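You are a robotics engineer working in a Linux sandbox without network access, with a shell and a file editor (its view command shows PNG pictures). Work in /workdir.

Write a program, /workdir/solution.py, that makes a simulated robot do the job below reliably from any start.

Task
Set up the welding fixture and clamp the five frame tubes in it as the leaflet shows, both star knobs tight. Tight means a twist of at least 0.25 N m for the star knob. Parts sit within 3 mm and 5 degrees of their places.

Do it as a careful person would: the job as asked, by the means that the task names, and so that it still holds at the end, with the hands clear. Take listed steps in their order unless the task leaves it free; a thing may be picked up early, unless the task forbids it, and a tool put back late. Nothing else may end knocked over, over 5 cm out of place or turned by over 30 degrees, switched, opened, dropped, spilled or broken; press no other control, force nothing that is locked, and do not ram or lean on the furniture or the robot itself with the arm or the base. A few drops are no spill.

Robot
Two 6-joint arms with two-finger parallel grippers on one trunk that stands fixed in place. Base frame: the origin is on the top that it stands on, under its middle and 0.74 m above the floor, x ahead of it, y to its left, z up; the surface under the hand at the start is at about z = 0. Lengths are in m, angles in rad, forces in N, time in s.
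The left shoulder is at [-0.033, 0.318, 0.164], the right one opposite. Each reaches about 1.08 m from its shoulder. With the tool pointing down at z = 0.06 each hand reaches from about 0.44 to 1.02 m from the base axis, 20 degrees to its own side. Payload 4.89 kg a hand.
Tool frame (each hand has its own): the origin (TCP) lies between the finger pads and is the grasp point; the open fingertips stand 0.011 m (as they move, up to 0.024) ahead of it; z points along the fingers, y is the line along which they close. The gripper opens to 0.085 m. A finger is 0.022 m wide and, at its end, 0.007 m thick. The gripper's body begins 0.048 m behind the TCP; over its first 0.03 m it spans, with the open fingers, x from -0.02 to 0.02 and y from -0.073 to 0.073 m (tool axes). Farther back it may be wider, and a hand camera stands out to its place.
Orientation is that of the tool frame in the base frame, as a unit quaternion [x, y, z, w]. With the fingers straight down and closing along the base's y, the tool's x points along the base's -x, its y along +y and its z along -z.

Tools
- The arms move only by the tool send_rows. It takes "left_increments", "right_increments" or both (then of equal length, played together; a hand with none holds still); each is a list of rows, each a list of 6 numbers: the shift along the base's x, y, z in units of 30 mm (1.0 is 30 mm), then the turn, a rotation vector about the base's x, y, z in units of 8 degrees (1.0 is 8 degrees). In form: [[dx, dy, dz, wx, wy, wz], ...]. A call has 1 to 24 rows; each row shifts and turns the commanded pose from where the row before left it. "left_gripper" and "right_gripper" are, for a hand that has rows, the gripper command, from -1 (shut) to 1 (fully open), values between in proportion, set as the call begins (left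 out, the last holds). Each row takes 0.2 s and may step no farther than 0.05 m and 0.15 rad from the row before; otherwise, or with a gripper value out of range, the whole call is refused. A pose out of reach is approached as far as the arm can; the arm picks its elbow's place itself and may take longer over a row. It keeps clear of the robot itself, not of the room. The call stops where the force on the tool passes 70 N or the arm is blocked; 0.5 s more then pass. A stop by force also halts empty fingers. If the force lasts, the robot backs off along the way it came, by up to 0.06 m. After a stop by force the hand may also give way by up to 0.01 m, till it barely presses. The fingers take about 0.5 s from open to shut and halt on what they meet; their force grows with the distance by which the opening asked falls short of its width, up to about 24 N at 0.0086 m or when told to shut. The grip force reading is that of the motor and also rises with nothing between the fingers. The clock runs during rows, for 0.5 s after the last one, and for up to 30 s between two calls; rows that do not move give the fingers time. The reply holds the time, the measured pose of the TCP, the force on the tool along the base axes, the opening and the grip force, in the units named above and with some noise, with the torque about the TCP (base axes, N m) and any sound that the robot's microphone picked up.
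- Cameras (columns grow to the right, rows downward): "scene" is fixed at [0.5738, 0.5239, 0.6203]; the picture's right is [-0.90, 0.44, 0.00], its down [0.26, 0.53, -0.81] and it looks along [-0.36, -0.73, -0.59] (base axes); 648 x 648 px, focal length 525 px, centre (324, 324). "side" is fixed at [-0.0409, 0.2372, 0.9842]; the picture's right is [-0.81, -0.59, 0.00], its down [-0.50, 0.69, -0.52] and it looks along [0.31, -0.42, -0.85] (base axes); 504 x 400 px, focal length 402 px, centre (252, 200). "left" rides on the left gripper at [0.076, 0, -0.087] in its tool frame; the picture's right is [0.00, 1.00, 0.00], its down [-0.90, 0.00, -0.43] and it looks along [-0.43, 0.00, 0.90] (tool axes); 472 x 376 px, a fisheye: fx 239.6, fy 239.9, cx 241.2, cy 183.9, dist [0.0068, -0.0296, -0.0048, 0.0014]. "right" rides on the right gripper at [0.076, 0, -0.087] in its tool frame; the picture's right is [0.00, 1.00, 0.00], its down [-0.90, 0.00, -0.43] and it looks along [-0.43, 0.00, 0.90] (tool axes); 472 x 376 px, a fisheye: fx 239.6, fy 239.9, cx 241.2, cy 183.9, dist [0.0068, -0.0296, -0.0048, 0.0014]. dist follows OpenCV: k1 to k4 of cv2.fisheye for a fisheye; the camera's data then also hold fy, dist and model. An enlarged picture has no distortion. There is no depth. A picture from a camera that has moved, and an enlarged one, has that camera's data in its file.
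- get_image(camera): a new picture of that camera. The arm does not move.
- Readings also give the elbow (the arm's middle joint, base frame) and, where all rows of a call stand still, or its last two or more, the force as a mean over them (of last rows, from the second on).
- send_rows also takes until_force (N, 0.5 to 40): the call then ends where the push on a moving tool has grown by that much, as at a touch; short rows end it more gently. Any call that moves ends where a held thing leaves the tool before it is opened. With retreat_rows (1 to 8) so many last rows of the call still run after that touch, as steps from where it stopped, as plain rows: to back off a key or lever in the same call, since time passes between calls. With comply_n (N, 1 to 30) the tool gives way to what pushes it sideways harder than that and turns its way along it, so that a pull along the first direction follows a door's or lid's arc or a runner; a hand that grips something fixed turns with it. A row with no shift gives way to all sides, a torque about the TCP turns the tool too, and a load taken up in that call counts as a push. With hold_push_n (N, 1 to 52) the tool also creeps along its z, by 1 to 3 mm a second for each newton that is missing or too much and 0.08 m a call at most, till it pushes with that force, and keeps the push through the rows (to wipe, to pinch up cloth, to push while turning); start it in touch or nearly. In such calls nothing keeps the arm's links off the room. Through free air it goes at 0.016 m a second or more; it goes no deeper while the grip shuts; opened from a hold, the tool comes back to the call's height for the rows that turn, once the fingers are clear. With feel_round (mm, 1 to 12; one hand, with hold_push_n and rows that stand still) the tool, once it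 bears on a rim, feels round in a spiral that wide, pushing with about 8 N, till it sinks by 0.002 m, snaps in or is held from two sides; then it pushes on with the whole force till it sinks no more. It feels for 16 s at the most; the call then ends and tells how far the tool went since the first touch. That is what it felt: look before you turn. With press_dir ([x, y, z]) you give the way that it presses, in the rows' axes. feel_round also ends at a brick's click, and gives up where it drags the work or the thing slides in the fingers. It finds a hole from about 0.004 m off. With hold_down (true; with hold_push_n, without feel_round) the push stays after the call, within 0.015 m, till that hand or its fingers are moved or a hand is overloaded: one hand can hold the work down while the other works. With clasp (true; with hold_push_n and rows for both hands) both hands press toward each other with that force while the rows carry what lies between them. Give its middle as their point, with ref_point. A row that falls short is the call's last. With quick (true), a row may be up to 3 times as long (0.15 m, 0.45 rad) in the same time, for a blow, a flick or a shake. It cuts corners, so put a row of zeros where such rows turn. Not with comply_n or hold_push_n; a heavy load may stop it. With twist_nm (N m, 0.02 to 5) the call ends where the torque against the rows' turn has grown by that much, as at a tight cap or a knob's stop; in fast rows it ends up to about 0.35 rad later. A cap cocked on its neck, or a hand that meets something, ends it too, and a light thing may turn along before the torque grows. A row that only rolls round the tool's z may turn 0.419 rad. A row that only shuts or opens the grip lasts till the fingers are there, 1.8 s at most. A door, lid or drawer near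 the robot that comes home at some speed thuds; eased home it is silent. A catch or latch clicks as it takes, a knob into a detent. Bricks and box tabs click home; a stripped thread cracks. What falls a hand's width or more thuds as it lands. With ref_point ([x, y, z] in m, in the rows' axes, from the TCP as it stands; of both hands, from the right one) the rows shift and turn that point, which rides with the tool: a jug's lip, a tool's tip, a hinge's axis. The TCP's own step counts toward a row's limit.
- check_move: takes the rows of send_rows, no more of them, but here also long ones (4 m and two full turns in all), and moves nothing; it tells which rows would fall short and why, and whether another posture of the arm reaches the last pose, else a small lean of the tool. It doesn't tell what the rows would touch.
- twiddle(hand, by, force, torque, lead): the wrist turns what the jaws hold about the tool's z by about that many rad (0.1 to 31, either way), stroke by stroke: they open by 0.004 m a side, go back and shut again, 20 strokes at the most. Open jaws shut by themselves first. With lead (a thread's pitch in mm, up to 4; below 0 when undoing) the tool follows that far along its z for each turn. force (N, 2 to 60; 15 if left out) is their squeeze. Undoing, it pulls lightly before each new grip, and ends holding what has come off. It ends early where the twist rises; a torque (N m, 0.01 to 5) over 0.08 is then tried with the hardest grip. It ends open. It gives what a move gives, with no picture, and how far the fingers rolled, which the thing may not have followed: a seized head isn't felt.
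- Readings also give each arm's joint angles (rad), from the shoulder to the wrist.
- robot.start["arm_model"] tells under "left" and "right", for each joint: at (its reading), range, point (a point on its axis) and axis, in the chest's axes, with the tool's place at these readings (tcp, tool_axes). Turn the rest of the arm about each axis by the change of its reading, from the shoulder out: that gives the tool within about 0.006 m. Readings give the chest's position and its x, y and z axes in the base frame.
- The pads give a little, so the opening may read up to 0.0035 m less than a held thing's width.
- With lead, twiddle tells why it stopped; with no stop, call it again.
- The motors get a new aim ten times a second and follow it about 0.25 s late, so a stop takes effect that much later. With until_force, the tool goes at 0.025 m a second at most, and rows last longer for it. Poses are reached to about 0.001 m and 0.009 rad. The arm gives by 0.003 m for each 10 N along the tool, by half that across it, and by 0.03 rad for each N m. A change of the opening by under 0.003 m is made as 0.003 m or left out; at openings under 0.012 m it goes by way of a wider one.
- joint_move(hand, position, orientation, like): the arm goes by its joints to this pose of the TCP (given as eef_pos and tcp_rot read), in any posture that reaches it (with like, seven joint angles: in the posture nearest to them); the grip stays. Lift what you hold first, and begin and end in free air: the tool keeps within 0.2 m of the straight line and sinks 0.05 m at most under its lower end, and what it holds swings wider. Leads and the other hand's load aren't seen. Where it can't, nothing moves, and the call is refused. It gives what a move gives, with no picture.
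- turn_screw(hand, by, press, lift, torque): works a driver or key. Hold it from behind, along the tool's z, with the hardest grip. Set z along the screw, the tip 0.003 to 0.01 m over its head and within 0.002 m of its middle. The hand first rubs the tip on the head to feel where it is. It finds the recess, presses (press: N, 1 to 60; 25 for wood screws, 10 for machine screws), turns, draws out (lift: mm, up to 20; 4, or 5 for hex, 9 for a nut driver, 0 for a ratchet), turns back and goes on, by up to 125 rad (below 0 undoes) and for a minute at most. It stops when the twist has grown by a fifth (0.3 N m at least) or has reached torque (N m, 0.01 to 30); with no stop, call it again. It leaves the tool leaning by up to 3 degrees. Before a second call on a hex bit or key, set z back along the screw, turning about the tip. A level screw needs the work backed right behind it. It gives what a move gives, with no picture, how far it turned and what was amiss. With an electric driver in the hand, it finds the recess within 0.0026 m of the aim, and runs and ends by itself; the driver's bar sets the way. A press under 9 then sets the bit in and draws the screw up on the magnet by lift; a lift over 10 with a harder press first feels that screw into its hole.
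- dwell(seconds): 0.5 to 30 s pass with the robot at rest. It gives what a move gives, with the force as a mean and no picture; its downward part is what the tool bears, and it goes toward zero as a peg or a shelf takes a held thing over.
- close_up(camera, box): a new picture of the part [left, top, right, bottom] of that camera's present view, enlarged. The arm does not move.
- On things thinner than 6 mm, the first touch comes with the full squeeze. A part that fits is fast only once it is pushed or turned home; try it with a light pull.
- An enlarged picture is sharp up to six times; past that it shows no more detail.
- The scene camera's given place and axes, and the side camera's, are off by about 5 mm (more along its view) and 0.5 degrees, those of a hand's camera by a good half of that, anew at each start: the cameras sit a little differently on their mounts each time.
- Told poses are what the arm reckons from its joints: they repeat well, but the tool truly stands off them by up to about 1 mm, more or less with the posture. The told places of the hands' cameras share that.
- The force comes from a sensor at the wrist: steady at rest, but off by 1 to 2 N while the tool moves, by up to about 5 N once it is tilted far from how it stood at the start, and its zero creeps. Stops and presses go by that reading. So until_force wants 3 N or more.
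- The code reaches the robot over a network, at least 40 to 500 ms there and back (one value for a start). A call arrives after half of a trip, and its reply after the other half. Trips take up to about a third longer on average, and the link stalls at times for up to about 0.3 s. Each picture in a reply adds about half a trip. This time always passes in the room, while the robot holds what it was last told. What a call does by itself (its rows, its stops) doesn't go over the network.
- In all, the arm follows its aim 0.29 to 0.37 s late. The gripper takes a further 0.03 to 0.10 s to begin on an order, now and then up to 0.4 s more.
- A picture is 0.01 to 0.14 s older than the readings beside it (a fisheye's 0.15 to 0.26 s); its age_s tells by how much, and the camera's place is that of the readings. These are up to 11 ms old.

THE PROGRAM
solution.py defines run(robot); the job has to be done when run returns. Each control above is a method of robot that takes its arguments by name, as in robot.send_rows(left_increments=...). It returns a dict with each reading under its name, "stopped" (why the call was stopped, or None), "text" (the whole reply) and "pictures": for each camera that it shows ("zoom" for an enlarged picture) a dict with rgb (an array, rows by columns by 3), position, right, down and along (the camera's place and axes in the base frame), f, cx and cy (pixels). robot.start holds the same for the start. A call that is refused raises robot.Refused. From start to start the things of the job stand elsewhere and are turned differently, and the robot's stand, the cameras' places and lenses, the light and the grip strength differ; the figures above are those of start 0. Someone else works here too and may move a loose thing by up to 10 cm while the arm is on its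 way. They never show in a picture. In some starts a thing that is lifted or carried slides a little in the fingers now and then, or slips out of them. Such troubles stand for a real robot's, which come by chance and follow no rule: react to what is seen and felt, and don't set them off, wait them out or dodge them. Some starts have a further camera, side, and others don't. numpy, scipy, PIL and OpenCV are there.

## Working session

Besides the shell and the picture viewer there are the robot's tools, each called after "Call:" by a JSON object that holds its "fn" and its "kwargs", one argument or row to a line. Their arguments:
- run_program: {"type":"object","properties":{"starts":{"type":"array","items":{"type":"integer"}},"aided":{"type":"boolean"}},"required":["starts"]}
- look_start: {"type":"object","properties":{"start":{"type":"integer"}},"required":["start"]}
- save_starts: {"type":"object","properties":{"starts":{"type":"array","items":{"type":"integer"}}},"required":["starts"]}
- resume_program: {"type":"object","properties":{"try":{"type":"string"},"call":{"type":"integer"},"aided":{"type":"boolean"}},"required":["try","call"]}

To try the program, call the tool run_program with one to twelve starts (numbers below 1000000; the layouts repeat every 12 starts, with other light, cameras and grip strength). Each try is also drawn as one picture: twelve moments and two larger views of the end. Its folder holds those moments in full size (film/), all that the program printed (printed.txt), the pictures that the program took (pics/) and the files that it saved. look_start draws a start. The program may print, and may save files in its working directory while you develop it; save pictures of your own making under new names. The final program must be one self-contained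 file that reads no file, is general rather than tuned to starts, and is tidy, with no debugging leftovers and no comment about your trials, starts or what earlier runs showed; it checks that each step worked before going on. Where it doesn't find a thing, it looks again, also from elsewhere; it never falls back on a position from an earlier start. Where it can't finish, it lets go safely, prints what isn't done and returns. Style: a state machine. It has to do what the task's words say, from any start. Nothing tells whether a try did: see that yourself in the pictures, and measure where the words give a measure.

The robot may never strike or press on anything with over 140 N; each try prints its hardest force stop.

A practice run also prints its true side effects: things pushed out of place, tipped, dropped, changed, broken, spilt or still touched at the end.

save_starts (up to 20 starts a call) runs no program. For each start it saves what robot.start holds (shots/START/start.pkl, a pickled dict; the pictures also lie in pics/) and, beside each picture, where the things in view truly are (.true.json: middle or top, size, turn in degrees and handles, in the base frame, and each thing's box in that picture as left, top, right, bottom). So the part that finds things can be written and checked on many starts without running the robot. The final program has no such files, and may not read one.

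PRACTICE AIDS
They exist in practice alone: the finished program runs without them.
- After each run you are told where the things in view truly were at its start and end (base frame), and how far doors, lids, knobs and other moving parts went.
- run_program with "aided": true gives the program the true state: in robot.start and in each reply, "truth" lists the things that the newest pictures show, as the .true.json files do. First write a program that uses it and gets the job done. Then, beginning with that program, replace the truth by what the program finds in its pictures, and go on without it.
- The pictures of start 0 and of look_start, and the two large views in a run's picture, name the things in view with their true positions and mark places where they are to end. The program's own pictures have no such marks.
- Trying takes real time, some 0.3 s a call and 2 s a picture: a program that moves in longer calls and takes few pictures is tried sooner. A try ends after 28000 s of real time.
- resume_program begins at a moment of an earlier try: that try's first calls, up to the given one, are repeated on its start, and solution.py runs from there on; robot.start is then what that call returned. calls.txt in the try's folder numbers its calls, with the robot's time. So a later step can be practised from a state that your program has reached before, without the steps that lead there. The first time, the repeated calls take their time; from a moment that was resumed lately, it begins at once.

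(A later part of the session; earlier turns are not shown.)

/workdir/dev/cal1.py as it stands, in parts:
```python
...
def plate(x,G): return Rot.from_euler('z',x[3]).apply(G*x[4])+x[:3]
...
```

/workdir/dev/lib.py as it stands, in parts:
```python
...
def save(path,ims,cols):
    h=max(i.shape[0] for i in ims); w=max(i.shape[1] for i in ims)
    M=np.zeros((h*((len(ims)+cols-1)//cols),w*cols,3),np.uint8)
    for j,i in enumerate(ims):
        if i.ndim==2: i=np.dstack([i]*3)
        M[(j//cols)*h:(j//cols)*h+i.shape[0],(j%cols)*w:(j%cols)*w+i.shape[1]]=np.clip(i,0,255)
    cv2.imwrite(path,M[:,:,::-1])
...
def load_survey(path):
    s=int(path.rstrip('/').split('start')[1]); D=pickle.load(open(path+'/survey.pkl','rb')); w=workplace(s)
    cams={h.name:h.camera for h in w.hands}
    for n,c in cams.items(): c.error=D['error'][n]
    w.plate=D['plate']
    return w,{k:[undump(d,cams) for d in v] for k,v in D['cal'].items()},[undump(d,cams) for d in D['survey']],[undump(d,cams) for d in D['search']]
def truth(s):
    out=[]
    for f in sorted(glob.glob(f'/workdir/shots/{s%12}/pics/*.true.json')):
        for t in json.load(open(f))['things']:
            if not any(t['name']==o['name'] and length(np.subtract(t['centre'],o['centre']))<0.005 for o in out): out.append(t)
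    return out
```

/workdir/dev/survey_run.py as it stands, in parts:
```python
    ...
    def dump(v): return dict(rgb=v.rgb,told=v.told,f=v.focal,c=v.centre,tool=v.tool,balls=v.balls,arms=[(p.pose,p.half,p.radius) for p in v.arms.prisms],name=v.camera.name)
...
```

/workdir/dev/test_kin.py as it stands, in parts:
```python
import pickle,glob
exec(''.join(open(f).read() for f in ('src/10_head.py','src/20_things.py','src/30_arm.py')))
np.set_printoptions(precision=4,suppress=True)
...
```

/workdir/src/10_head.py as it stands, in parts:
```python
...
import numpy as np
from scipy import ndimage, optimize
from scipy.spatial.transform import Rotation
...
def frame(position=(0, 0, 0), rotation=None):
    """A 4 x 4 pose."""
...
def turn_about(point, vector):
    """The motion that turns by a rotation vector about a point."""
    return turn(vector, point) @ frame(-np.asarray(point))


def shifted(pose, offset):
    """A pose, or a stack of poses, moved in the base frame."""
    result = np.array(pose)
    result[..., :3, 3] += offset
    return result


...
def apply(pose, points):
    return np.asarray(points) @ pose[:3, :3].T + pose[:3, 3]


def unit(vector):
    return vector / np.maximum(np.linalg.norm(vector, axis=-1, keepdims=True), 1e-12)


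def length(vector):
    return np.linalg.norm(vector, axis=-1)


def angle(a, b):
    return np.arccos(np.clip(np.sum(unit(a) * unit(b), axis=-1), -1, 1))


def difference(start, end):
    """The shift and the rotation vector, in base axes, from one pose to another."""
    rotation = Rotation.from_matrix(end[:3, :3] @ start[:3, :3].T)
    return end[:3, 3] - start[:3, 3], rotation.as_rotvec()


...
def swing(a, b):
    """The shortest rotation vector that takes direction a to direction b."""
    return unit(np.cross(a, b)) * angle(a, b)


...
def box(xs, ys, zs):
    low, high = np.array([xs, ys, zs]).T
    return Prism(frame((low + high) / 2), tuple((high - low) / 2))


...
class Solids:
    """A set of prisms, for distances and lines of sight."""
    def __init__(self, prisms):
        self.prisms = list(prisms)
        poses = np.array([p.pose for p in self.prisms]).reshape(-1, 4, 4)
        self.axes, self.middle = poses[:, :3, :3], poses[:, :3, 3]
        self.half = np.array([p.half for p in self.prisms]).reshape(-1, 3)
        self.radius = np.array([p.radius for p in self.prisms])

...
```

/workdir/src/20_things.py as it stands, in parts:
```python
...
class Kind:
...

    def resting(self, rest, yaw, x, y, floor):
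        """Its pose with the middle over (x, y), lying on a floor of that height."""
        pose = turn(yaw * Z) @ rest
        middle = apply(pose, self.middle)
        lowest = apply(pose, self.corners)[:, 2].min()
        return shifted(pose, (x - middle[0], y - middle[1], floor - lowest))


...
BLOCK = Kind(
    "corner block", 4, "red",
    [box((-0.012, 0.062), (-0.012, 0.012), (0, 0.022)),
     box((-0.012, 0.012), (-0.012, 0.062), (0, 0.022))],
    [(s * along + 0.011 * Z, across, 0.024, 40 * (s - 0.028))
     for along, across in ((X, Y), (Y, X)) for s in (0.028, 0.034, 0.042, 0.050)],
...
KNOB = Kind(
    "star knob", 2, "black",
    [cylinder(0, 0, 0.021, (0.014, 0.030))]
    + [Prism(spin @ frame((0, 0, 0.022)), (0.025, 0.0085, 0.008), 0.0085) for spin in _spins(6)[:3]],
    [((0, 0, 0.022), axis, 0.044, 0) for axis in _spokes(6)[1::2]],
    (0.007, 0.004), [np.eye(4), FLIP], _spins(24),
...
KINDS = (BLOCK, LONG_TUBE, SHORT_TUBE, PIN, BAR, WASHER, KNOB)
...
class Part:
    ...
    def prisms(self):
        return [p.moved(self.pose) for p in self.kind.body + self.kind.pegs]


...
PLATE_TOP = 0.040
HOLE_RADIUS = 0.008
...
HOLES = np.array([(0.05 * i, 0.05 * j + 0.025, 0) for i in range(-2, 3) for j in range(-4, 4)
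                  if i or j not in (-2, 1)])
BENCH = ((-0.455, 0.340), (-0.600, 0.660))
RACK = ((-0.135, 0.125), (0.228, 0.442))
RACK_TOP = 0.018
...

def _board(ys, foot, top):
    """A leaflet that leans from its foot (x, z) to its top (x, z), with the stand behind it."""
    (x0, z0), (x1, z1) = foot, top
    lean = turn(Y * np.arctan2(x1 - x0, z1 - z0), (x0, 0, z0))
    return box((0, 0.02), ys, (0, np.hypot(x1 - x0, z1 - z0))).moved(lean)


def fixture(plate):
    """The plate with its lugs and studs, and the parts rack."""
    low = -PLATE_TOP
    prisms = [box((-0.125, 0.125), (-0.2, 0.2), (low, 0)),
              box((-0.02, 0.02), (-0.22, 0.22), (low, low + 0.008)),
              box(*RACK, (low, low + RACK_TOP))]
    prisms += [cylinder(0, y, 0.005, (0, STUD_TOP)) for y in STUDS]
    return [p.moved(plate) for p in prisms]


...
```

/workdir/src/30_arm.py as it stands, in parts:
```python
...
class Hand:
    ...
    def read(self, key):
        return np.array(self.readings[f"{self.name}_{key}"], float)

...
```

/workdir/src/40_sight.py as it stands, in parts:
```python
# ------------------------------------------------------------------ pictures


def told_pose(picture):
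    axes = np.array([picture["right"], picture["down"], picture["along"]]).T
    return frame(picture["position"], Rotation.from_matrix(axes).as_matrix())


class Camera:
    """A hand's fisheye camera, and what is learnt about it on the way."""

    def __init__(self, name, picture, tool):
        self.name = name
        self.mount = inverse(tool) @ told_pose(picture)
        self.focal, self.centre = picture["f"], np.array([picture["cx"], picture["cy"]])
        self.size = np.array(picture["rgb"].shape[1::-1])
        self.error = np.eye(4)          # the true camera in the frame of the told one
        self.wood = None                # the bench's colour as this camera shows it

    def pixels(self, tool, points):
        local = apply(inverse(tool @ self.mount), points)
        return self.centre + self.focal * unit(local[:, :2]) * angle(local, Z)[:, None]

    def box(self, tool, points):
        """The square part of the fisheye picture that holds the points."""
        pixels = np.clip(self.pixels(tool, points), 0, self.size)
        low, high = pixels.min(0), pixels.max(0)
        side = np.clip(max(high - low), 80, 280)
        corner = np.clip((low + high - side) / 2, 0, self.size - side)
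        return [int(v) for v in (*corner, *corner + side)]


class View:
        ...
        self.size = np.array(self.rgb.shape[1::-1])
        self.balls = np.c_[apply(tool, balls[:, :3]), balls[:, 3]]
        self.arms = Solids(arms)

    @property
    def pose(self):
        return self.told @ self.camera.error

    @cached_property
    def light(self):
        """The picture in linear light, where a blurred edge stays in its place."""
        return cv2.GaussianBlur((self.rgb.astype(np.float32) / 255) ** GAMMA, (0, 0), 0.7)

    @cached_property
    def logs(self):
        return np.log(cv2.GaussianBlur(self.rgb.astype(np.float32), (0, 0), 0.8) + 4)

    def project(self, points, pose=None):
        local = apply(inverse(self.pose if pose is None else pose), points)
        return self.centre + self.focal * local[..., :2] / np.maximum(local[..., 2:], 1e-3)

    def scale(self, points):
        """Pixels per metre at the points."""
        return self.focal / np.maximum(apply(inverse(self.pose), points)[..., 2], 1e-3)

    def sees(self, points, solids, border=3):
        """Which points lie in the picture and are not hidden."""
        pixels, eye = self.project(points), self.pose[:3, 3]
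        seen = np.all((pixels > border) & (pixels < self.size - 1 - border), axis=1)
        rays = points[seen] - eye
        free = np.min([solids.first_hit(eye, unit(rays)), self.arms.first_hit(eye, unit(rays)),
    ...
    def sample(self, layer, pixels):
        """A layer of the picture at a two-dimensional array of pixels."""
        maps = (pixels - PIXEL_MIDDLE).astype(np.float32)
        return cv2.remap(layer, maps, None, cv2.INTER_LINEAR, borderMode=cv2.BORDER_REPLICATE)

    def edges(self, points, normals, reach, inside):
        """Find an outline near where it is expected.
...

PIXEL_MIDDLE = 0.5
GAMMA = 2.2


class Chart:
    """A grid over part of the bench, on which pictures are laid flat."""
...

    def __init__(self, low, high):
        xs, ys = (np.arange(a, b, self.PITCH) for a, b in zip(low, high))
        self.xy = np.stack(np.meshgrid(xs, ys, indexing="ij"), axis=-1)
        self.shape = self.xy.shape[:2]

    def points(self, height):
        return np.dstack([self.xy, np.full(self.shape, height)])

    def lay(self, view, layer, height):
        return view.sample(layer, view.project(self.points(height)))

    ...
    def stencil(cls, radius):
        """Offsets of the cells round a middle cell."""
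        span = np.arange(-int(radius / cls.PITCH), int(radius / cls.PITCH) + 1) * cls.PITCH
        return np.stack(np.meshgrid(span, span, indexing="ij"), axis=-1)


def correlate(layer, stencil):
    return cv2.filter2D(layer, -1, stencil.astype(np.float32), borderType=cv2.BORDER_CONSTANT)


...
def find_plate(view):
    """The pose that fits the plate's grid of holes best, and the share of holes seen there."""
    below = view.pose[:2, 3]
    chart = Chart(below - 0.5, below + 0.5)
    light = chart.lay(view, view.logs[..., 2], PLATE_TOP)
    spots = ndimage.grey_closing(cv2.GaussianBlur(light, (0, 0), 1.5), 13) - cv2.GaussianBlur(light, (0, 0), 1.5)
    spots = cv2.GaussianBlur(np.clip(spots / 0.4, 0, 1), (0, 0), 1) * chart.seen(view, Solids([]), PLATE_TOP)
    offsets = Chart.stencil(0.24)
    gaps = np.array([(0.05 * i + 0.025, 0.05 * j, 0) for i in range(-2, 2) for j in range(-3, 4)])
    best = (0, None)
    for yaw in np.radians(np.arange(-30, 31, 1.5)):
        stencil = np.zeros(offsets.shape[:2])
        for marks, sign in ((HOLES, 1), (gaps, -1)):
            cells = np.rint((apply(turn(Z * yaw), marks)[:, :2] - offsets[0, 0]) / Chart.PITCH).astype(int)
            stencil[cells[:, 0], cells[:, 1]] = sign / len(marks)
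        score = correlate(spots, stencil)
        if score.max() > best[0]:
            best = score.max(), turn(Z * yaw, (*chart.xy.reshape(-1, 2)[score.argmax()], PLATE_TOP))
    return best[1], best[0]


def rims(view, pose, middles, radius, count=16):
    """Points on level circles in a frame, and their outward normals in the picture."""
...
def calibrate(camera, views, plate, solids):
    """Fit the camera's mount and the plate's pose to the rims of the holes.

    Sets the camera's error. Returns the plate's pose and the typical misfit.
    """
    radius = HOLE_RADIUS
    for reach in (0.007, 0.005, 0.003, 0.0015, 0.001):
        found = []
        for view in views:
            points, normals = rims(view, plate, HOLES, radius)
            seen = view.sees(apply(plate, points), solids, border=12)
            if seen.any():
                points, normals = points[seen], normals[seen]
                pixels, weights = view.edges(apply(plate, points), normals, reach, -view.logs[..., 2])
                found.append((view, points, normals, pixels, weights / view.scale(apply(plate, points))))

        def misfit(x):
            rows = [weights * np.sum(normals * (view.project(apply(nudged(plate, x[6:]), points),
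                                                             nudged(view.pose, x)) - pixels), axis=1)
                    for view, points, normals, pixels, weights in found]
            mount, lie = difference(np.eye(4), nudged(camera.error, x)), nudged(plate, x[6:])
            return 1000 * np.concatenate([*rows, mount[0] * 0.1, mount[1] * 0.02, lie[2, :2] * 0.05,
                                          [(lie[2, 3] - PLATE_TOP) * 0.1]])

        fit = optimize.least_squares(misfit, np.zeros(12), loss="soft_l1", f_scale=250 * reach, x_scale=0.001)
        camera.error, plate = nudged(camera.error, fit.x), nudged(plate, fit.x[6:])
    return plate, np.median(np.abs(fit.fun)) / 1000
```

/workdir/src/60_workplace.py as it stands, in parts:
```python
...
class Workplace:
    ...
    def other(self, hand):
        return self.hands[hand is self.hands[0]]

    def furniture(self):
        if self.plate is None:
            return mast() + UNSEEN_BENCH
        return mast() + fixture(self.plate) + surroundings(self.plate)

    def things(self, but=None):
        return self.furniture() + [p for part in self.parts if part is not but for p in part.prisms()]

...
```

```bash
cd /workdir && python - <<'E'
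p='src/40_sight.py'; s=open(p).read()
s=s.replace("PIXEL_MIDDLE = 0.5\nGAMMA = 2.2\n\n\n","")
s=s.replace("# ------------------------------------------------------------------ pictures\n\n","# ------------------------------------------------------------------ pictures\n\nPIXEL_MIDDLE = 0.25\nGAMMA = 2.2\n\n")
s=s.replace("        self.wood = None                # the bench's colour as this camera shows it\n","        self.grey = None                # the plate's colour as this camera shows it\n")
s=s.replace('''    def project(self, points, pose=None):''','''    @cached_property
    def colours(self):
        """For each colour of a part, how much each pixel looks like it."""
        red, green, blue = (self.logs - self.camera.grey).transpose(2, 0, 1)
        a, b = (red - green) / 0.23, (green - blue) / 0.34      # the bench's wood is (1, 1)
        warmth = (a + b) / 2
        reddish, bluish = above(a - np.maximum(b, 0), 2, 0.3), above(-warmth, 0.9, 0.2)
        neutral = above(-np.abs(warmth), -0.5, 0.12)
        dark = above(-green - 0.7 * np.maximum(warmth, 0), -0.1, 0.15) * (1 - reddish) * (1 - bluish)
        return {"red": reddish, "blue": bluish,
                "brass": above(b - a / 2, 1, 0.12),
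                "steel": neutral * (above(green, -0.5, 0.15) + above(green, 0.25, 0.12)) / 2,
                "black": dark * (1 + above(-green, 0.3, 0.12)) / 2}

    def project(self, points, pose=None):''')
s=s.replace('''class Camera:''','''def above(values, level, softness):
    return special.expit((values - level) / softness).astype(np.float32)


class Camera:''')
s=s.replace('''    Sets the camera's error. Returns the plate's pose and the typical misfit.
    """
    radius = HOLE_RADIUS
''','''    Sets the camera's error and grey. Returns the plate's pose and the typical misfit.
    """
''').replace("rims(view, plate, HOLES, radius)","rims(view, plate, HOLES, HOLE_RADIUS)")
s=s.replace('''    return plate, np.median(np.abs(fit.fun)) / 1000
''','''    bare = apply(plate, BETWEEN_HOLES)
    camera.grey = np.median(np.vstack(
        [view.sample(view.logs, view.project(bare)[None])[0, view.sees(bare, solids)] for view in views]), axis=0)
    return plate, np.median(np.abs(fit.fun)) / 1000
''')
s=s.replace("    gaps = np.array([(0.05 * i + 0.025, 0.05 * j, 0) for i in range(-2, 2) for j in range(-3, 4)])\n","").replace("(gaps, -1)","(BETWEEN_HOLES, -1)")
# the chart follows the ground
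s=s.replace('''    def __init__(self, low, high):
        xs, ys = (np.arange(a, b, self.PITCH) for a, b in zip(low, high))
        self.xy = np.stack(np.meshgrid(xs, ys, indexing="ij"), axis=-1)
        self.shape = self.xy.shape[:2]

    def points(self, height):
        return np.dstack([self.xy, np.full(self.shape, height)])
''','''    def __init__(self, low, high, plate=None):
        xs, ys = (np.arange(a, b, self.PITCH) for a, b in zip(low, high))
        self.xy = np.stack(np.meshgrid(xs, ys, indexing="ij"), axis=-1)
        self.shape = self.xy.shape[:2]
        self.ground = np.zeros(self.shape) if plate is None else ground(plate, self.xy)

    def points(self, height):
        return np.dstack([self.xy, self.ground + height])
''')
open(p,'w').write(s)
p='src/10_head.py'; s=open(p).read()
s=s.replace("from scipy import ndimage, optimize","from scipy import ndimage, optimize, special")
open(p,'w').write(s)
p='src/20_things.py'; s=open(p).read()
s=s.replace('''BENCH = (''','''BETWEEN_HOLES = np.array([(0.05 * i + 0.025, 0.05 * j, 0) for i in range(-2, 2) for j in range(-3, 4)])
PLATE = ((-0.125, 0.125), (-0.2, 0.2))
BENCH = (''')
s=s.replace('''def _board(''','''def over(area, plate, xy):
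    """Which of the spots (x, y) lie over an area of the plate's frame."""
    local = (np.asarray(xy)[..., :2] - plate[:2, 3]) @ plate[:2, :2]
    low, high = np.transpose(area)
    return np.all((local > low) & (local < high), axis=-1)


def ground(plate, xy):
    """The height of the bench, the rack or the plate at spots (x, y)."""
    return plate[2, 3] - PLATE_TOP + PLATE_TOP * over(PLATE, plate, xy) + RACK_TOP * over(RACK, plate, xy)


def _board(''')
s=s.replace("box((-0.125, 0.125), (-0.2, 0.2), (low, 0))","box(*PLATE, (low, 0))")
s=s.replace('''    def resting(self''','''    def coloured(self, up):
        """The corners of the convex pieces that show the colour. Steel shows it only on top."""
        if self.colour != "steel":
            return self.hulls
        heights = self.hulls[0] @ nearest_axis(up)
        return [self.hulls[0][heights > heights.max() - 0.001]]

    def resting(self''')
open(p,'w').write(s)
p='src/10_head.py'; s=open(p).read()
s=s.replace('''def difference(''','''def nearest_axis(direction):
    k = np.argmax(np.abs(direction))
    return np.eye(3)[k] * np.sign(direction[k])


def difference(''')
open(p,'w').write(s)
E
cat > src/50_parts.py <<'E'
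# ------------------------------------------------------------------ finding the parts

FOUND = 0.35                    # the least score of an outline that counts as a part
LYING = np.array([0.02, 0.02, 0.002, 0.01, 0.01, 0.5])      # how far a pose may be off: shifts, turns
ANYHOW = np.array([0.02, 0.02, 0.02, 0.3, 0.3, 0.5])


def outline(view, kind, pose, spacing=0.004):
    """Points of a part, in its frame, that make its outline in a view, and their normals."""
    pieces = []
    for corners in kind.coloured(pose[2, :3]):
        pixels = view.project(apply(pose, corners))
        order = cv2.convexHull(pixels.astype(np.float32), returnPoints=False).ravel()
        sides = np.roll(pixels[order], -1, axis=0) - pixels[order]
        pieces.append((corners[order], pixels[order], unit(sides)[:, ::-1] * (1, -1)))
    all_points, all_normals = [], []
    for corners, pixels, normals in pieces:
        sides = np.roll(corners, -1, axis=0) - corners
        ends = np.cumsum(length(sides))
        stations = np.arange(spacing / 2, ends[-1], spacing)
        k = np.searchsorted(ends, stations)
        points = corners[k] + sides[k] - unit(sides[k]) * (ends[k] - stations)[:, None]
        outside = view.project(apply(pose, points)) + normals[k] * 0.001 * view.scale(pose[:3, 3])
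        free = np.all([np.max(outside @ n.T - np.sum(p * n, axis=1), axis=1) > 0 for _, p, n in pieces], axis=0)
        all_points.append(points[free])
        all_normals.append(normals[k][free])
    if kind.bore and abs(pose[2, 2]) > 0.7:
        side = np.sign(pose[2, 2])
        points, normals = rims(view, pose, Z * side * kind.body[0].half[2], kind.bore)
        all_points.append(points)
        all_normals.append(-side * normals)
    return np.vstack(all_points), np.vstack(all_normals)


def visible_outline(view, kind, pose, solids):
    points, normals = outline(view, kind, pose)
    seen = view.sees(apply(pose, points), solids, border=6)
    return points[seen], normals[seen]


def showing(views, kind, pose):
    """The views that may hold something of a part."""
    middle = apply(pose, kind.middle)
    return [view for view in views if np.all(
        np.abs(view.project(middle) - view.size / 2) < view.size / 2 + kind.size * view.scale(middle))]


def score(kind, pose, views, solids):
    """How well the part's colour ends at its outline: on the whole, and on its worst side."""
    steps, sides = [], []
    for view in views:
        points, normals = visible_outline(view, kind, pose, solids)
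        if len(points):
            points = apply(pose, points)
            across = normals * np.maximum(0.0025 * view.scale(points), 2)[:, None]
            pixels = view.project(points)
            inner, outer = view.sample(view.colours[kind.colour], np.array([pixels - across, pixels + across]))
            steps.append(inner - outer)
            way = normals @ view.pose[:2, :2].T
            sides.append(np.floor(np.arctan2(way[:, 1], way[:, 0]) * 4 / np.pi))
    if sum(map(len, steps)) < 12:
        return 0.0
    steps, sides = np.concatenate(steps), np.concatenate(sides)
    worst = min(steps[sides == k].mean() for k in set(sides) if np.sum(sides == k) > 1)
    return float(2 * steps.mean() + worst) / 3


def fit(kind, pose, views, solids, play, reaches=(0.007, 0.004, 0.002, 0.0012), axes=np.eye(3)):
    """The pose near a given one that best fits the part's outline in the views.

    The play tells how far the given pose may be off, along and about the axes.
    """
    middle, x = apply(pose, kind.middle), np.zeros(6)

    def posed(x):
        return shifted(turn_about(middle, axes @ (x * play)[3:]) @ pose, axes @ (x * play)[:3])

    for reach in reaches:
        found, now = [], posed(x)
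        for view in views:
            points, normals = visible_outline(view, kind, now, solids)
            if len(points):
                pixels, weights = view.edges(apply(now, points), normals, reach, view.colours[kind.colour])
                noise = np.hypot(0.5, reach / 4 * view.scale(apply(now, points)))
                found.append((view, points, normals, pixels, weights, noise))

        def misfit(x):
            rows, moved = [x], posed(x)
            for view, points, normals, pixels, weights, noise in found:
                off = np.sum(normals * (view.project(apply(moved, points)) - pixels), axis=1) / noise
                rows.append(0.5 * weights * off / (1 + off ** 2) ** 0.3)
            return np.concatenate(rows)

        x = optimize.least_squares(misfit, x, method="lm", ftol=1e-3).x
    return posed(x)


def footprints(kind, rest, yaw):
    """Stencils of the part seen from above, and of a band round it."""
    pose = kind.resting(rest, yaw, 0, 0, 0)
    offsets = Chart.stencil(kind.size + 0.014)
    inside = np.zeros(offsets.shape[:2], np.uint8)
    for corners in kind.hulls:
        cells = (apply(pose, corners)[:, 1::-1] - offsets[0, 0]) / Chart.PITCH
        cv2.fillConvexPoly(inside, cv2.convexHull(np.int32(cells * 16)), 1, shift=4)
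    distance = ndimage.distance_transform_edt(inside == 0) * Chart.PITCH
    core, band = ndimage.binary_erosion(inside), (distance > 0.002) & (distance < 0.009)
    return core / core.sum(), band / band.sum()


def proposals(kind, rest, views, chart, solids):
    """Poses at which the views, laid flat at the part's height, show its shape in its colour."""
    lying = kind.resting(rest, 0, 0, 0, 0)
    height = np.mean([apply(lying, c)[:, 2].mean() + 0.002 for c in kind.coloured(lying[2, :3])])
    total, weight = np.zeros((2, *chart.shape), np.float32)
    for view in views:
        seen = chart.seen(view, solids, height)
        total += seen * chart.lay(view, view.colours[kind.colour], height)
        weight += seen
    colour = total / np.maximum(weight, 1)
    upright = abs(rest[2, 2]) > 0.99
    span = np.pi / 3 if kind is KNOB and upright else np.pi if len(kind.alike) in (4, 8) else 2 * np.pi
    yaws = [0.0] if kind.round and upright else np.arange(0, span, min(0.008 / kind.size, 0.25))
    best, best_yaw = np.zeros((2, *chart.shape))
    for yaw in yaws:
        core, band = footprints(kind, rest, yaw)
        match = correlate(colour, core - band)
        best_yaw[match > best] = yaw
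        best = np.maximum(best, match)
    peaks = np.argwhere((best == ndimage.maximum_filter(best, 9)) & (best > 0.2))
    peaks = sorted(map(tuple, peaks), key=lambda cell: -best[cell])
    return [(best[cell], kind.resting(rest, best_yaw[cell], *chart.xy[cell], chart.ground[cell])) for cell in peaks]


def overlaps(part, solids):
    """Whether a part lies well inside other things."""
    core = part.kind.middle + 0.6 * (part.kind.skin[:, :3] - part.kind.middle)
    return np.mean(solids.distance(apply(part.pose, core)) < 0) > 0.15


def settled(kind, pose, plate):
    """The pose laid exactly on the ground, if it is close to a way in which the part rests."""
    middle = apply(pose, kind.middle)
    for rest, like in itertools.product(kind.rests, [np.eye(4)] + kind.alike):
        up = (pose @ like)[:3, :3] @ rest[2, :3]
        if angle(up, Z) < (0.13 if kind is not BLOCK else 0.035):
            level = turn_about(middle, swing(up, Z)) @ pose
            gap = apply(level, kind.corners)[:, 2].min() - ground(plate, middle)
            return shifted(level, -gap * Z) if abs(gap) < 0.003 else pose
    return pose


def find_parts(wanted, views, chart, plate, things):
    """Find loose parts. Wanted tells how many of each kind may be there; things are known."""
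    solids, parts = Solids(things), []
    for kind, count in wanted.items():
        candidates = []
        for rest in kind.rests:
            for _, pose in proposals(kind, rest, views, chart, solids)[:2 * count + 4]:
                taken = Solids(things + [p for part in parts for p in part.prisms()])
                if over(BENCH, plate, pose[:3, 3]) and not overlaps(Part(kind, pose), taken):
                    near = showing(views, kind, pose)
                    pose = fit(kind, pose, near, solids, ANYHOW if kind is BLOCK else LYING * (1, 1, 5, 5, 5, 1))
                    candidates.append(Part(kind, settled(kind, pose, plate), score(kind, pose, near, solids)))
        for part in sorted(candidates, key=lambda part: -part.score):
            taken = Solids(things + [p for other in parts for p in other.prisms()])
            if part.score > FOUND and count and not overlaps(part, taken):
                parts.append(part)
                count -= 1
            elif DEBUG: DEBUG.append(part)
    return parts


E
cat > dev/t_find.py <<'E'
exec(open('/workdir/dev/lib.py').read())
def draw_part(im,v,p,col,S=Solids([])):
    pts,nor=visible_outline(v,p.kind,p.pose,S)
    for q in v.project(apply(p.pose,pts)): cv2.circle(im,(int(q[0]),int(q[1])),0,col,-1)
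def centre(p):
    c=np.vstack([q.corners() for q in p.kind.body+p.kind.pegs]); return apply(p.pose,(c.min(0)+c.max(0))/2)
if __name__=='__main__':
  for path in sys.argv[1:]:
    w,cal,sur,sea=load_survey(path); s=int(path.split('start')[1]); T=truth(s); DEBUG=[None]
    for h in w.hands: h.plate,_=calibrate(h.camera,cal[h.name],w.plate,Solids(w.furniture()))
    t=time.time(); c=apply(w.plate,[(x,y,0) for x in BENCH[0] for y in BENCH[1]])
    chart=Chart(c.min(0)[:2],c.max(0)[:2],w.plate)
    parts=find_parts({k:k.count for k in KINDS},sur+cal['right'],chart,w.plate,w.furniture())
    print(path,len(parts),'t',round(time.time()-t,1))
    for k in KINDS:
        out=[]
        for p in parts:
            if p.kind is k:
                d=min([centre(p)-t['centre'] for t in T if t['name']==k.name]+[np.ones(3)],key=length)
                out.append(f"{p.score:.2f} {np.round(d*1000,1) if length(d)<0.03 else np.round(p.middle,3)}"+(f" t{np.degrees(angle(p.pose[:3,2],Z)):.1f}" if k is BLOCK else ''))
        rej=[round(p.score,2) for p in DEBUG[1:] if p.kind is k and min([length(p.middle-q.middle) for q in parts if q.kind is k]+[1])>0.02]
        print('  ',k.name,' | '.join(out),'rej',rej[:3])
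    ims=[]
    for v in sur:
        im=v.rgb.copy()
        for p in parts: draw_part(im,v,p,(0,255,0),Solids(w.furniture()))
        ims.append(im)
    save('v/a.png',ims,4); pickle.dump([(p.kind.name,p.pose) for p in parts],open(f'dev/parts{s}.pkl','wb'))
E
python dev/t_find.py runs/011_start0 runs/011_start5
```

```text
runs/011_start0 19 t 28.0
   corner block 0.89 [-1.8 -0.6 -0.2] t17.0 | 0.76 [-1.8 -0.3 11.9] t177.2 | 0.75 [-2.3 -0.4 -1.1] t1.9 | 0.74 [-1.6  0.2 12.3] t177.4 rej [0.61, 0.58, 0.56]
   long tube 0.80 [ 1.4 -0.4 -1.3] | 0.77 [-1.1  0.6 -0.8] rej [0.29, 0.22, 0.19]
   short tube 0.81 [-0.3  0.  -0.8] | 0.81 [-0.9 -0.7 -0.8] | 0.76 [-0.3  0.  -0.8] rej []
   stop pin 0.95 [-1.  -0.1 -0.3] | 0.94 [-1.7 -0.1 -0.3] | 0.94 [-1.9  0.6 -0.3] | 0.86 [-1.9 -0.4 -0.3] rej []
   clamp bar 0.69 [-0.7 -0.5 -0.3] | 0.63 [-0.4 -0.8 -0.3] rej [0.29, 0.2, 0.19]
   thick washer 0.87 [ 0.197 -0.005  0.004] | 0.84 [-0.  -0.2 -0.3] rej [0.12]
   star knob 0.62 [ 0.652 -0.75   0.016] | 0.56 [ 0.427 -0.785  0.018] rej [0.14, 0.07, 0.07]
runs/011_start5 17 t 26.0
   corner block 0.81 [ 0.4  0.2 -0.7] t10.8 | 0.79 [ 2.7 -4.7 11.1] t162.1 | 0.68 [ 1.3 -0.3 13.2] t180.0 | 0.61 [ 0.8  0.9 -1.5] t3.6 rej [0.51, 0.5, 0.49]
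   long tube 0.69 [ 0.1  0.2 -1.3] | 0.65 [ 0.5 -0.5 -3.4] rej [0.29, 0.26, 0.25]
   short tube 0.83 [-0.8  0.3 -1.3] | 0.75 [-0.1  0.4 -1.3] rej []
   stop pin 0.95 [ 1.4 -0.3 -0.8] | 0.94 [ 1.2 -1.1 -0.8] | 0.90 [0.8 0.1 3.3] | 0.79 [ 0.8 -0.   7.8] rej [0.22]
   clamp bar 0.70 [-1.8 -0.2 -0.8] | 0.68 [-0.7 -0.3 -0.8] rej [0.13, 0.1, 0.08]
   thick washer 0.79 [-0.3  0.6 -0.8] | 0.76 [ 0.165 -0.08   0.003] rej [0.17, 0.16]
   star knob 0.48 [ 0.446 -0.504  0.019] rej [0.35, 0.31, 0.13]
```

```bash
cd /workdir && cat >> dev/lib.py <<'E'
def draw_part(im,v,kind,pose,col=(0,255,0),S=Solids([]),sc=1,off=(0,0)):
    pts,nor=visible_outline(v,kind,pose,S)
    for q in (v.project(apply(pose,pts))-PIXEL_MIDDLE+0.5-off)*sc: cv2.circle(im,(int(q[0]),int(q[1])),1 if sc>1 else 0,col,-1)
def crop(v,kind,pose,size=240,S=Solids([]),layer=None):
    m=apply(pose,kind.middle); c=v.project(m); r=int(min(kind.size,0.08)*1.5*v.scale(m))+4
    o=np.int32(c)-r; src=v.rgb if layer is None else np.uint8(np.dstack([layer*255]*3))
    big=cv2.copyMakeBorder(src,1000,1000,1000,1000,cv2.BORDER_CONSTANT)[o[1]+1000:o[1]+1000+2*r,o[0]+1000:o[0]+1000+2*r]
    if big.shape[0]!=2*r or big.shape[1]!=2*r: return np.zeros((size,size,3),np.uint8)
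    im=cv2.resize(big,(size,size),interpolation=cv2.INTER_CUBIC); draw_part(im,v,kind,pose,(0,255,0),S,size/(2*r),o); return im
BYNAME={k.name:k for k in KINDS}
E
cat > /tmp/a.py <<'E'
exec(open('dev/lib.py').read())
ims=[]
for s,names in ((0,('star knob',)),(5,('star knob','long tube','stop pin'))):
  w,cal,sur,sea=load_survey(f'runs/011_start{s}')
  for h in w.hands: h.plate,_=calibrate(h.camera,cal[h.name],w.plate,Solids(w.furniture()))
  P=pickle.load(open(f'dev/parts{s}.pkl','rb'))
  for n in names:
    n_,pose=[p for p in P if p[0]==n][-1]; k=BYNAME[n]
    vs=[v for v in showing(sur,k,pose) if v.sees(apply(pose,k.middle)[None],Solids([]))[0]][:4]
    row=[crop(v,k,pose) for v in vs]+[crop(v,k,pose,layer=v.colours[k.colour]) for v in vs]
    ims+=row+[row[0]*0]*(8-len(row))
save('v/a.png',ims,8)
E
python /tmp/a.py
```

```text
(no output)
```

View /workdir/v/a.png

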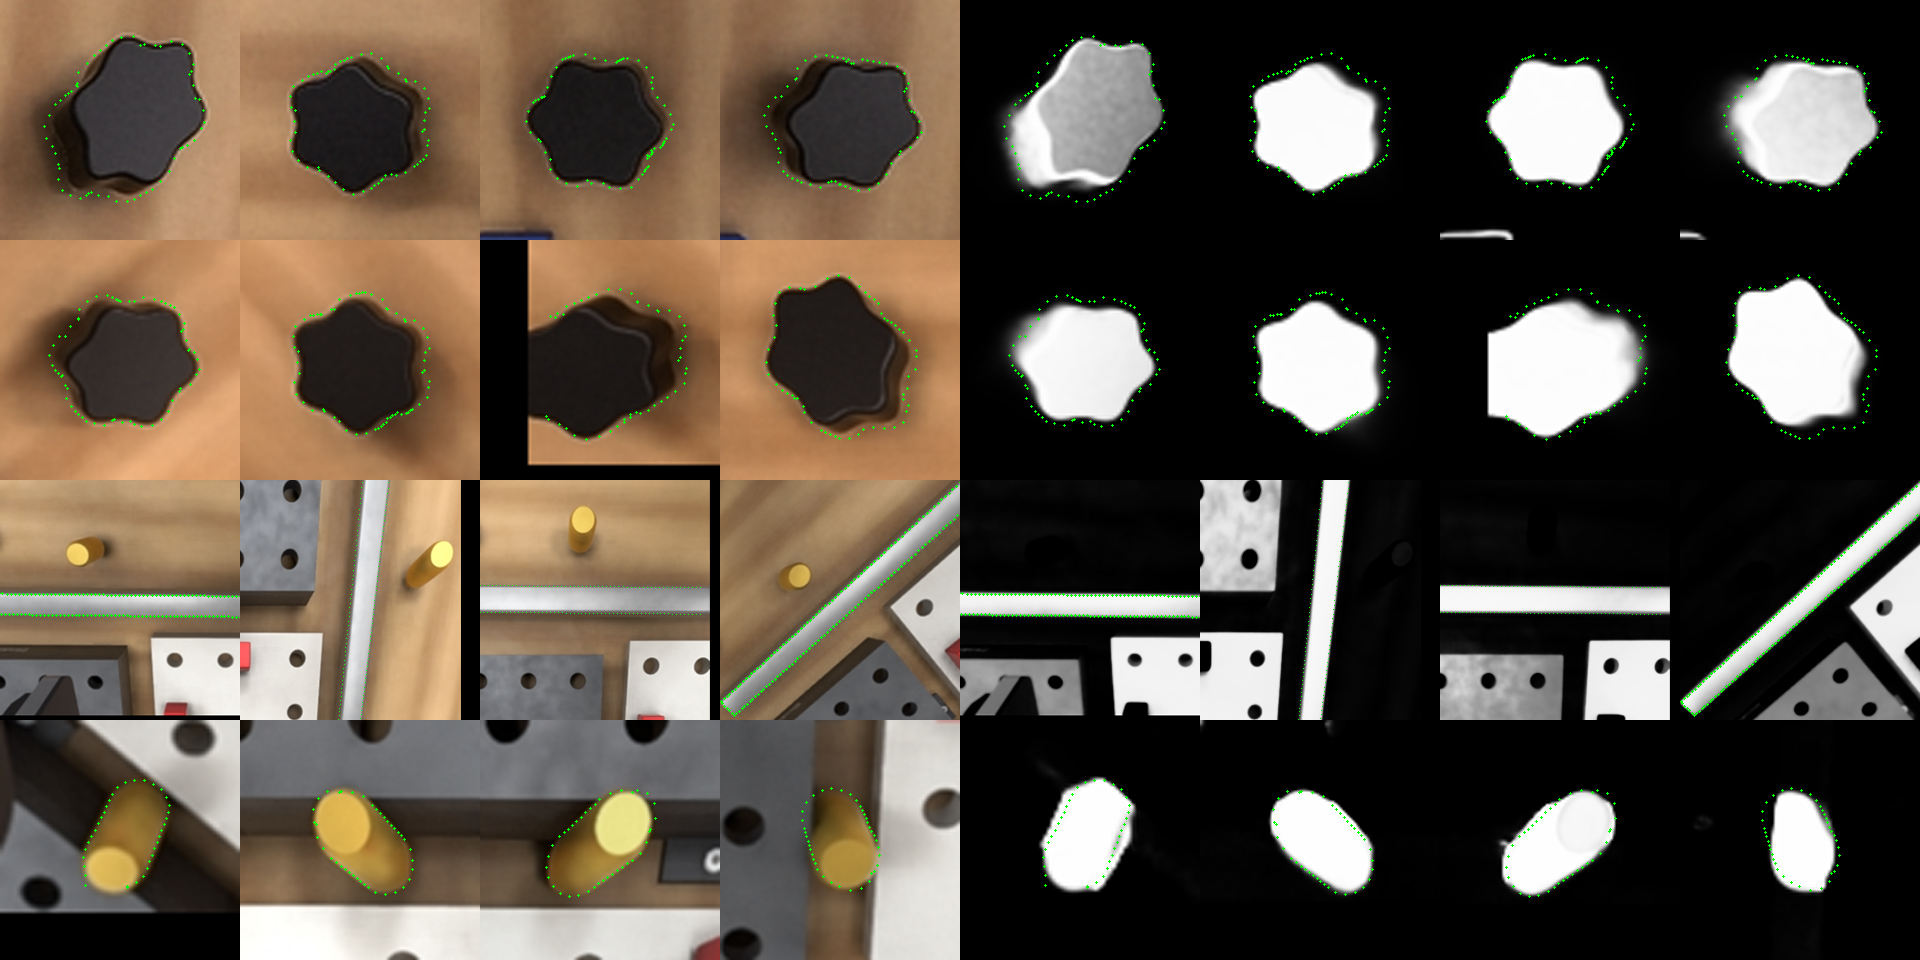

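```bash
cd /workdir && ls -la . src dev runs && cat build.sh && wc -l src/*
```

```text
.:
total 92
drwxr-xr-x  9 agent agent  4096 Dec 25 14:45 .
drwxr-xr-x 22 root  root   4096 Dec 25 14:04 ..
-rwxr-xr-x  1 agent agent   171 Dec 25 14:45 build.sh
drwxr-xr-x  2 agent agent  4096 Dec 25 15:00 dev
drwxr-xr-x  2 agent agent  4096 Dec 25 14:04 pics
drwxr-xr-x 24 agent agent  4096 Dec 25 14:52 runs
drwxr-xr-x 14 agent agent  4096 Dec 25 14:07 shots
-rw-r--r--  1 agent agent 47630 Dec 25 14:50 solution.py
drwxr-xr-x  2 agent agent  4096 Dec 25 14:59 src
drwxr-xr-x  3 agent agent  4096 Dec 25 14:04 start0
drwxr-xr-x  2 agent agent  4096 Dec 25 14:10 v

dev:
total 64
drwxr-xr-x 2 agent agent 4096 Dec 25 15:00 .
drwxr-xr-x 9 agent agent 4096 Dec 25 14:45 ..
-rw-r--r-- 1 agent agent 1568 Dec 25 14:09 base0.py
-rw-r--r-- 1 agent agent 2487 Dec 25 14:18 base1.py
-rw-r--r-- 1 agent agent 3078 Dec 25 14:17 cal1.py
-rw-r--r-- 1 agent agent  232 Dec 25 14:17 cal3r.npy
-rw-r--r-- 1 agent agent  469 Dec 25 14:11 cam.py
-rw-r--r-- 1 agent agent 3257 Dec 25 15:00 lib.py
-rw-r--r-- 1 agent agent  886 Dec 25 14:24 meas.py
-rw-r--r-- 1 agent agent  477 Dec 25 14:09 mont.py
-rw-r--r-- 1 agent agent 3314 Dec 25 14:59 parts0.pkl
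-rw-r--r-- 1 agent agent 2986 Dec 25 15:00 parts5.pkl
-rw-r--r-- 1 agent agent  436 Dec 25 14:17 showlog.py
-rw-r--r-- 1 agent agent 2544 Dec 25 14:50 survey_run.py
-rw-r--r-- 1 agent agent 1687 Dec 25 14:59 t_find.py
-rw-r--r-- 1 agent agent  851 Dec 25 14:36 test_kin.py

runs:
total 96
drwxr-xr-x 24 agent agent 4096 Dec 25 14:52 .
drwxr-xr-x  9 agent agent 4096 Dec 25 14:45 ..
drwxr-xr-x  4 agent agent 4096 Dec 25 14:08 002_start6
drwxr-xr-x  4 agent agent 4096 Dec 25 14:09 003_start6
drwxr-xr-x  4 agent agent 4096 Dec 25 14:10 004_start6
drwxr-xr-x  3 agent agent 4096 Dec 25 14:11 005_start2
drwxr-xr-x  4 agent agent 4096 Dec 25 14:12 006_start6
drwxr-xr-x  4 agent agent 4096 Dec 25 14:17 007_start3
drwxr-xr-x  4 agent agent 4096 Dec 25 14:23 008_start3
drwxr-xr-x  4 agent agent 4096 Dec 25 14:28 009_start3
drwxr-xr-x  4 agent agent 4096 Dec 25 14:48 010_start3
drwxr-xr-x  4 agent agent 4096 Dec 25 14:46 010_start4
drwxr-xr-x  4 agent agent 4096 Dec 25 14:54 011_start0
drwxr-xr-x  4 agent agent 4096 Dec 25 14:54 011_start1
drwxr-xr-x  4 agent agent 4096 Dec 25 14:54 011_start10
drwxr-xr-x  4 agent agent 4096 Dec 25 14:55 011_start11
drwxr-xr-x  4 agent agent 4096 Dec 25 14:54 011_start2
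drwxr-xr-x  4 agent agent 4096 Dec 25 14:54 011_start3
drwxr-xr-x  4 agent agent 4096 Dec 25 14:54 011_start4
drwxr-xr-x  4 agent agent 4096 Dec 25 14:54 011_start5
drwxr-xr-x  4 agent agent 4096 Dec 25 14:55 011_start6
drwxr-xr-x  4 agent agent 4096 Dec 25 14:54 011_start7
drwxr-xr-x  4 agent agent 4096 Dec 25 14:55 011_start8
drwxr-xr-x  4 agent agent 4096 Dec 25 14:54 011_start9

src:
total 76
drwxr-xr-x 2 agent agent  4096 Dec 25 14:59 .
drwxr-xr-x 9 agent agent  4096 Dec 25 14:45 ..
-rw-r--r-- 1 agent agent  7047 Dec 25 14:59 10_head.py
-rw-r--r-- 1 agent agent  9478 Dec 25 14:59 20_things.py
-rw-r--r-- 1 agent agent 14527 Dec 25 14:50 30_arm.py
-rw-r--r-- 1 agent agent 11032 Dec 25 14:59 40_sight.py
-rw-r--r-- 1 agent agent  8555 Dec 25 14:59 50_parts.py
-rw-r--r-- 1 agent agent  5171 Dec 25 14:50 60_workplace.py
#!/bin/sh
# usage: build.sh [dev add-ons...]
cd /workdir
cat src/*.py "$@" > solution.py
python -c "import ast;ast.parse(open('solution.py').read())" && wc -l solution.py
  195 src/10_head.py
  226 src/20_things.py
  307 src/30_arm.py
  228 src/40_sight.py
  173 src/50_parts.py
  110 src/60_workplace.py
 1239 total
```

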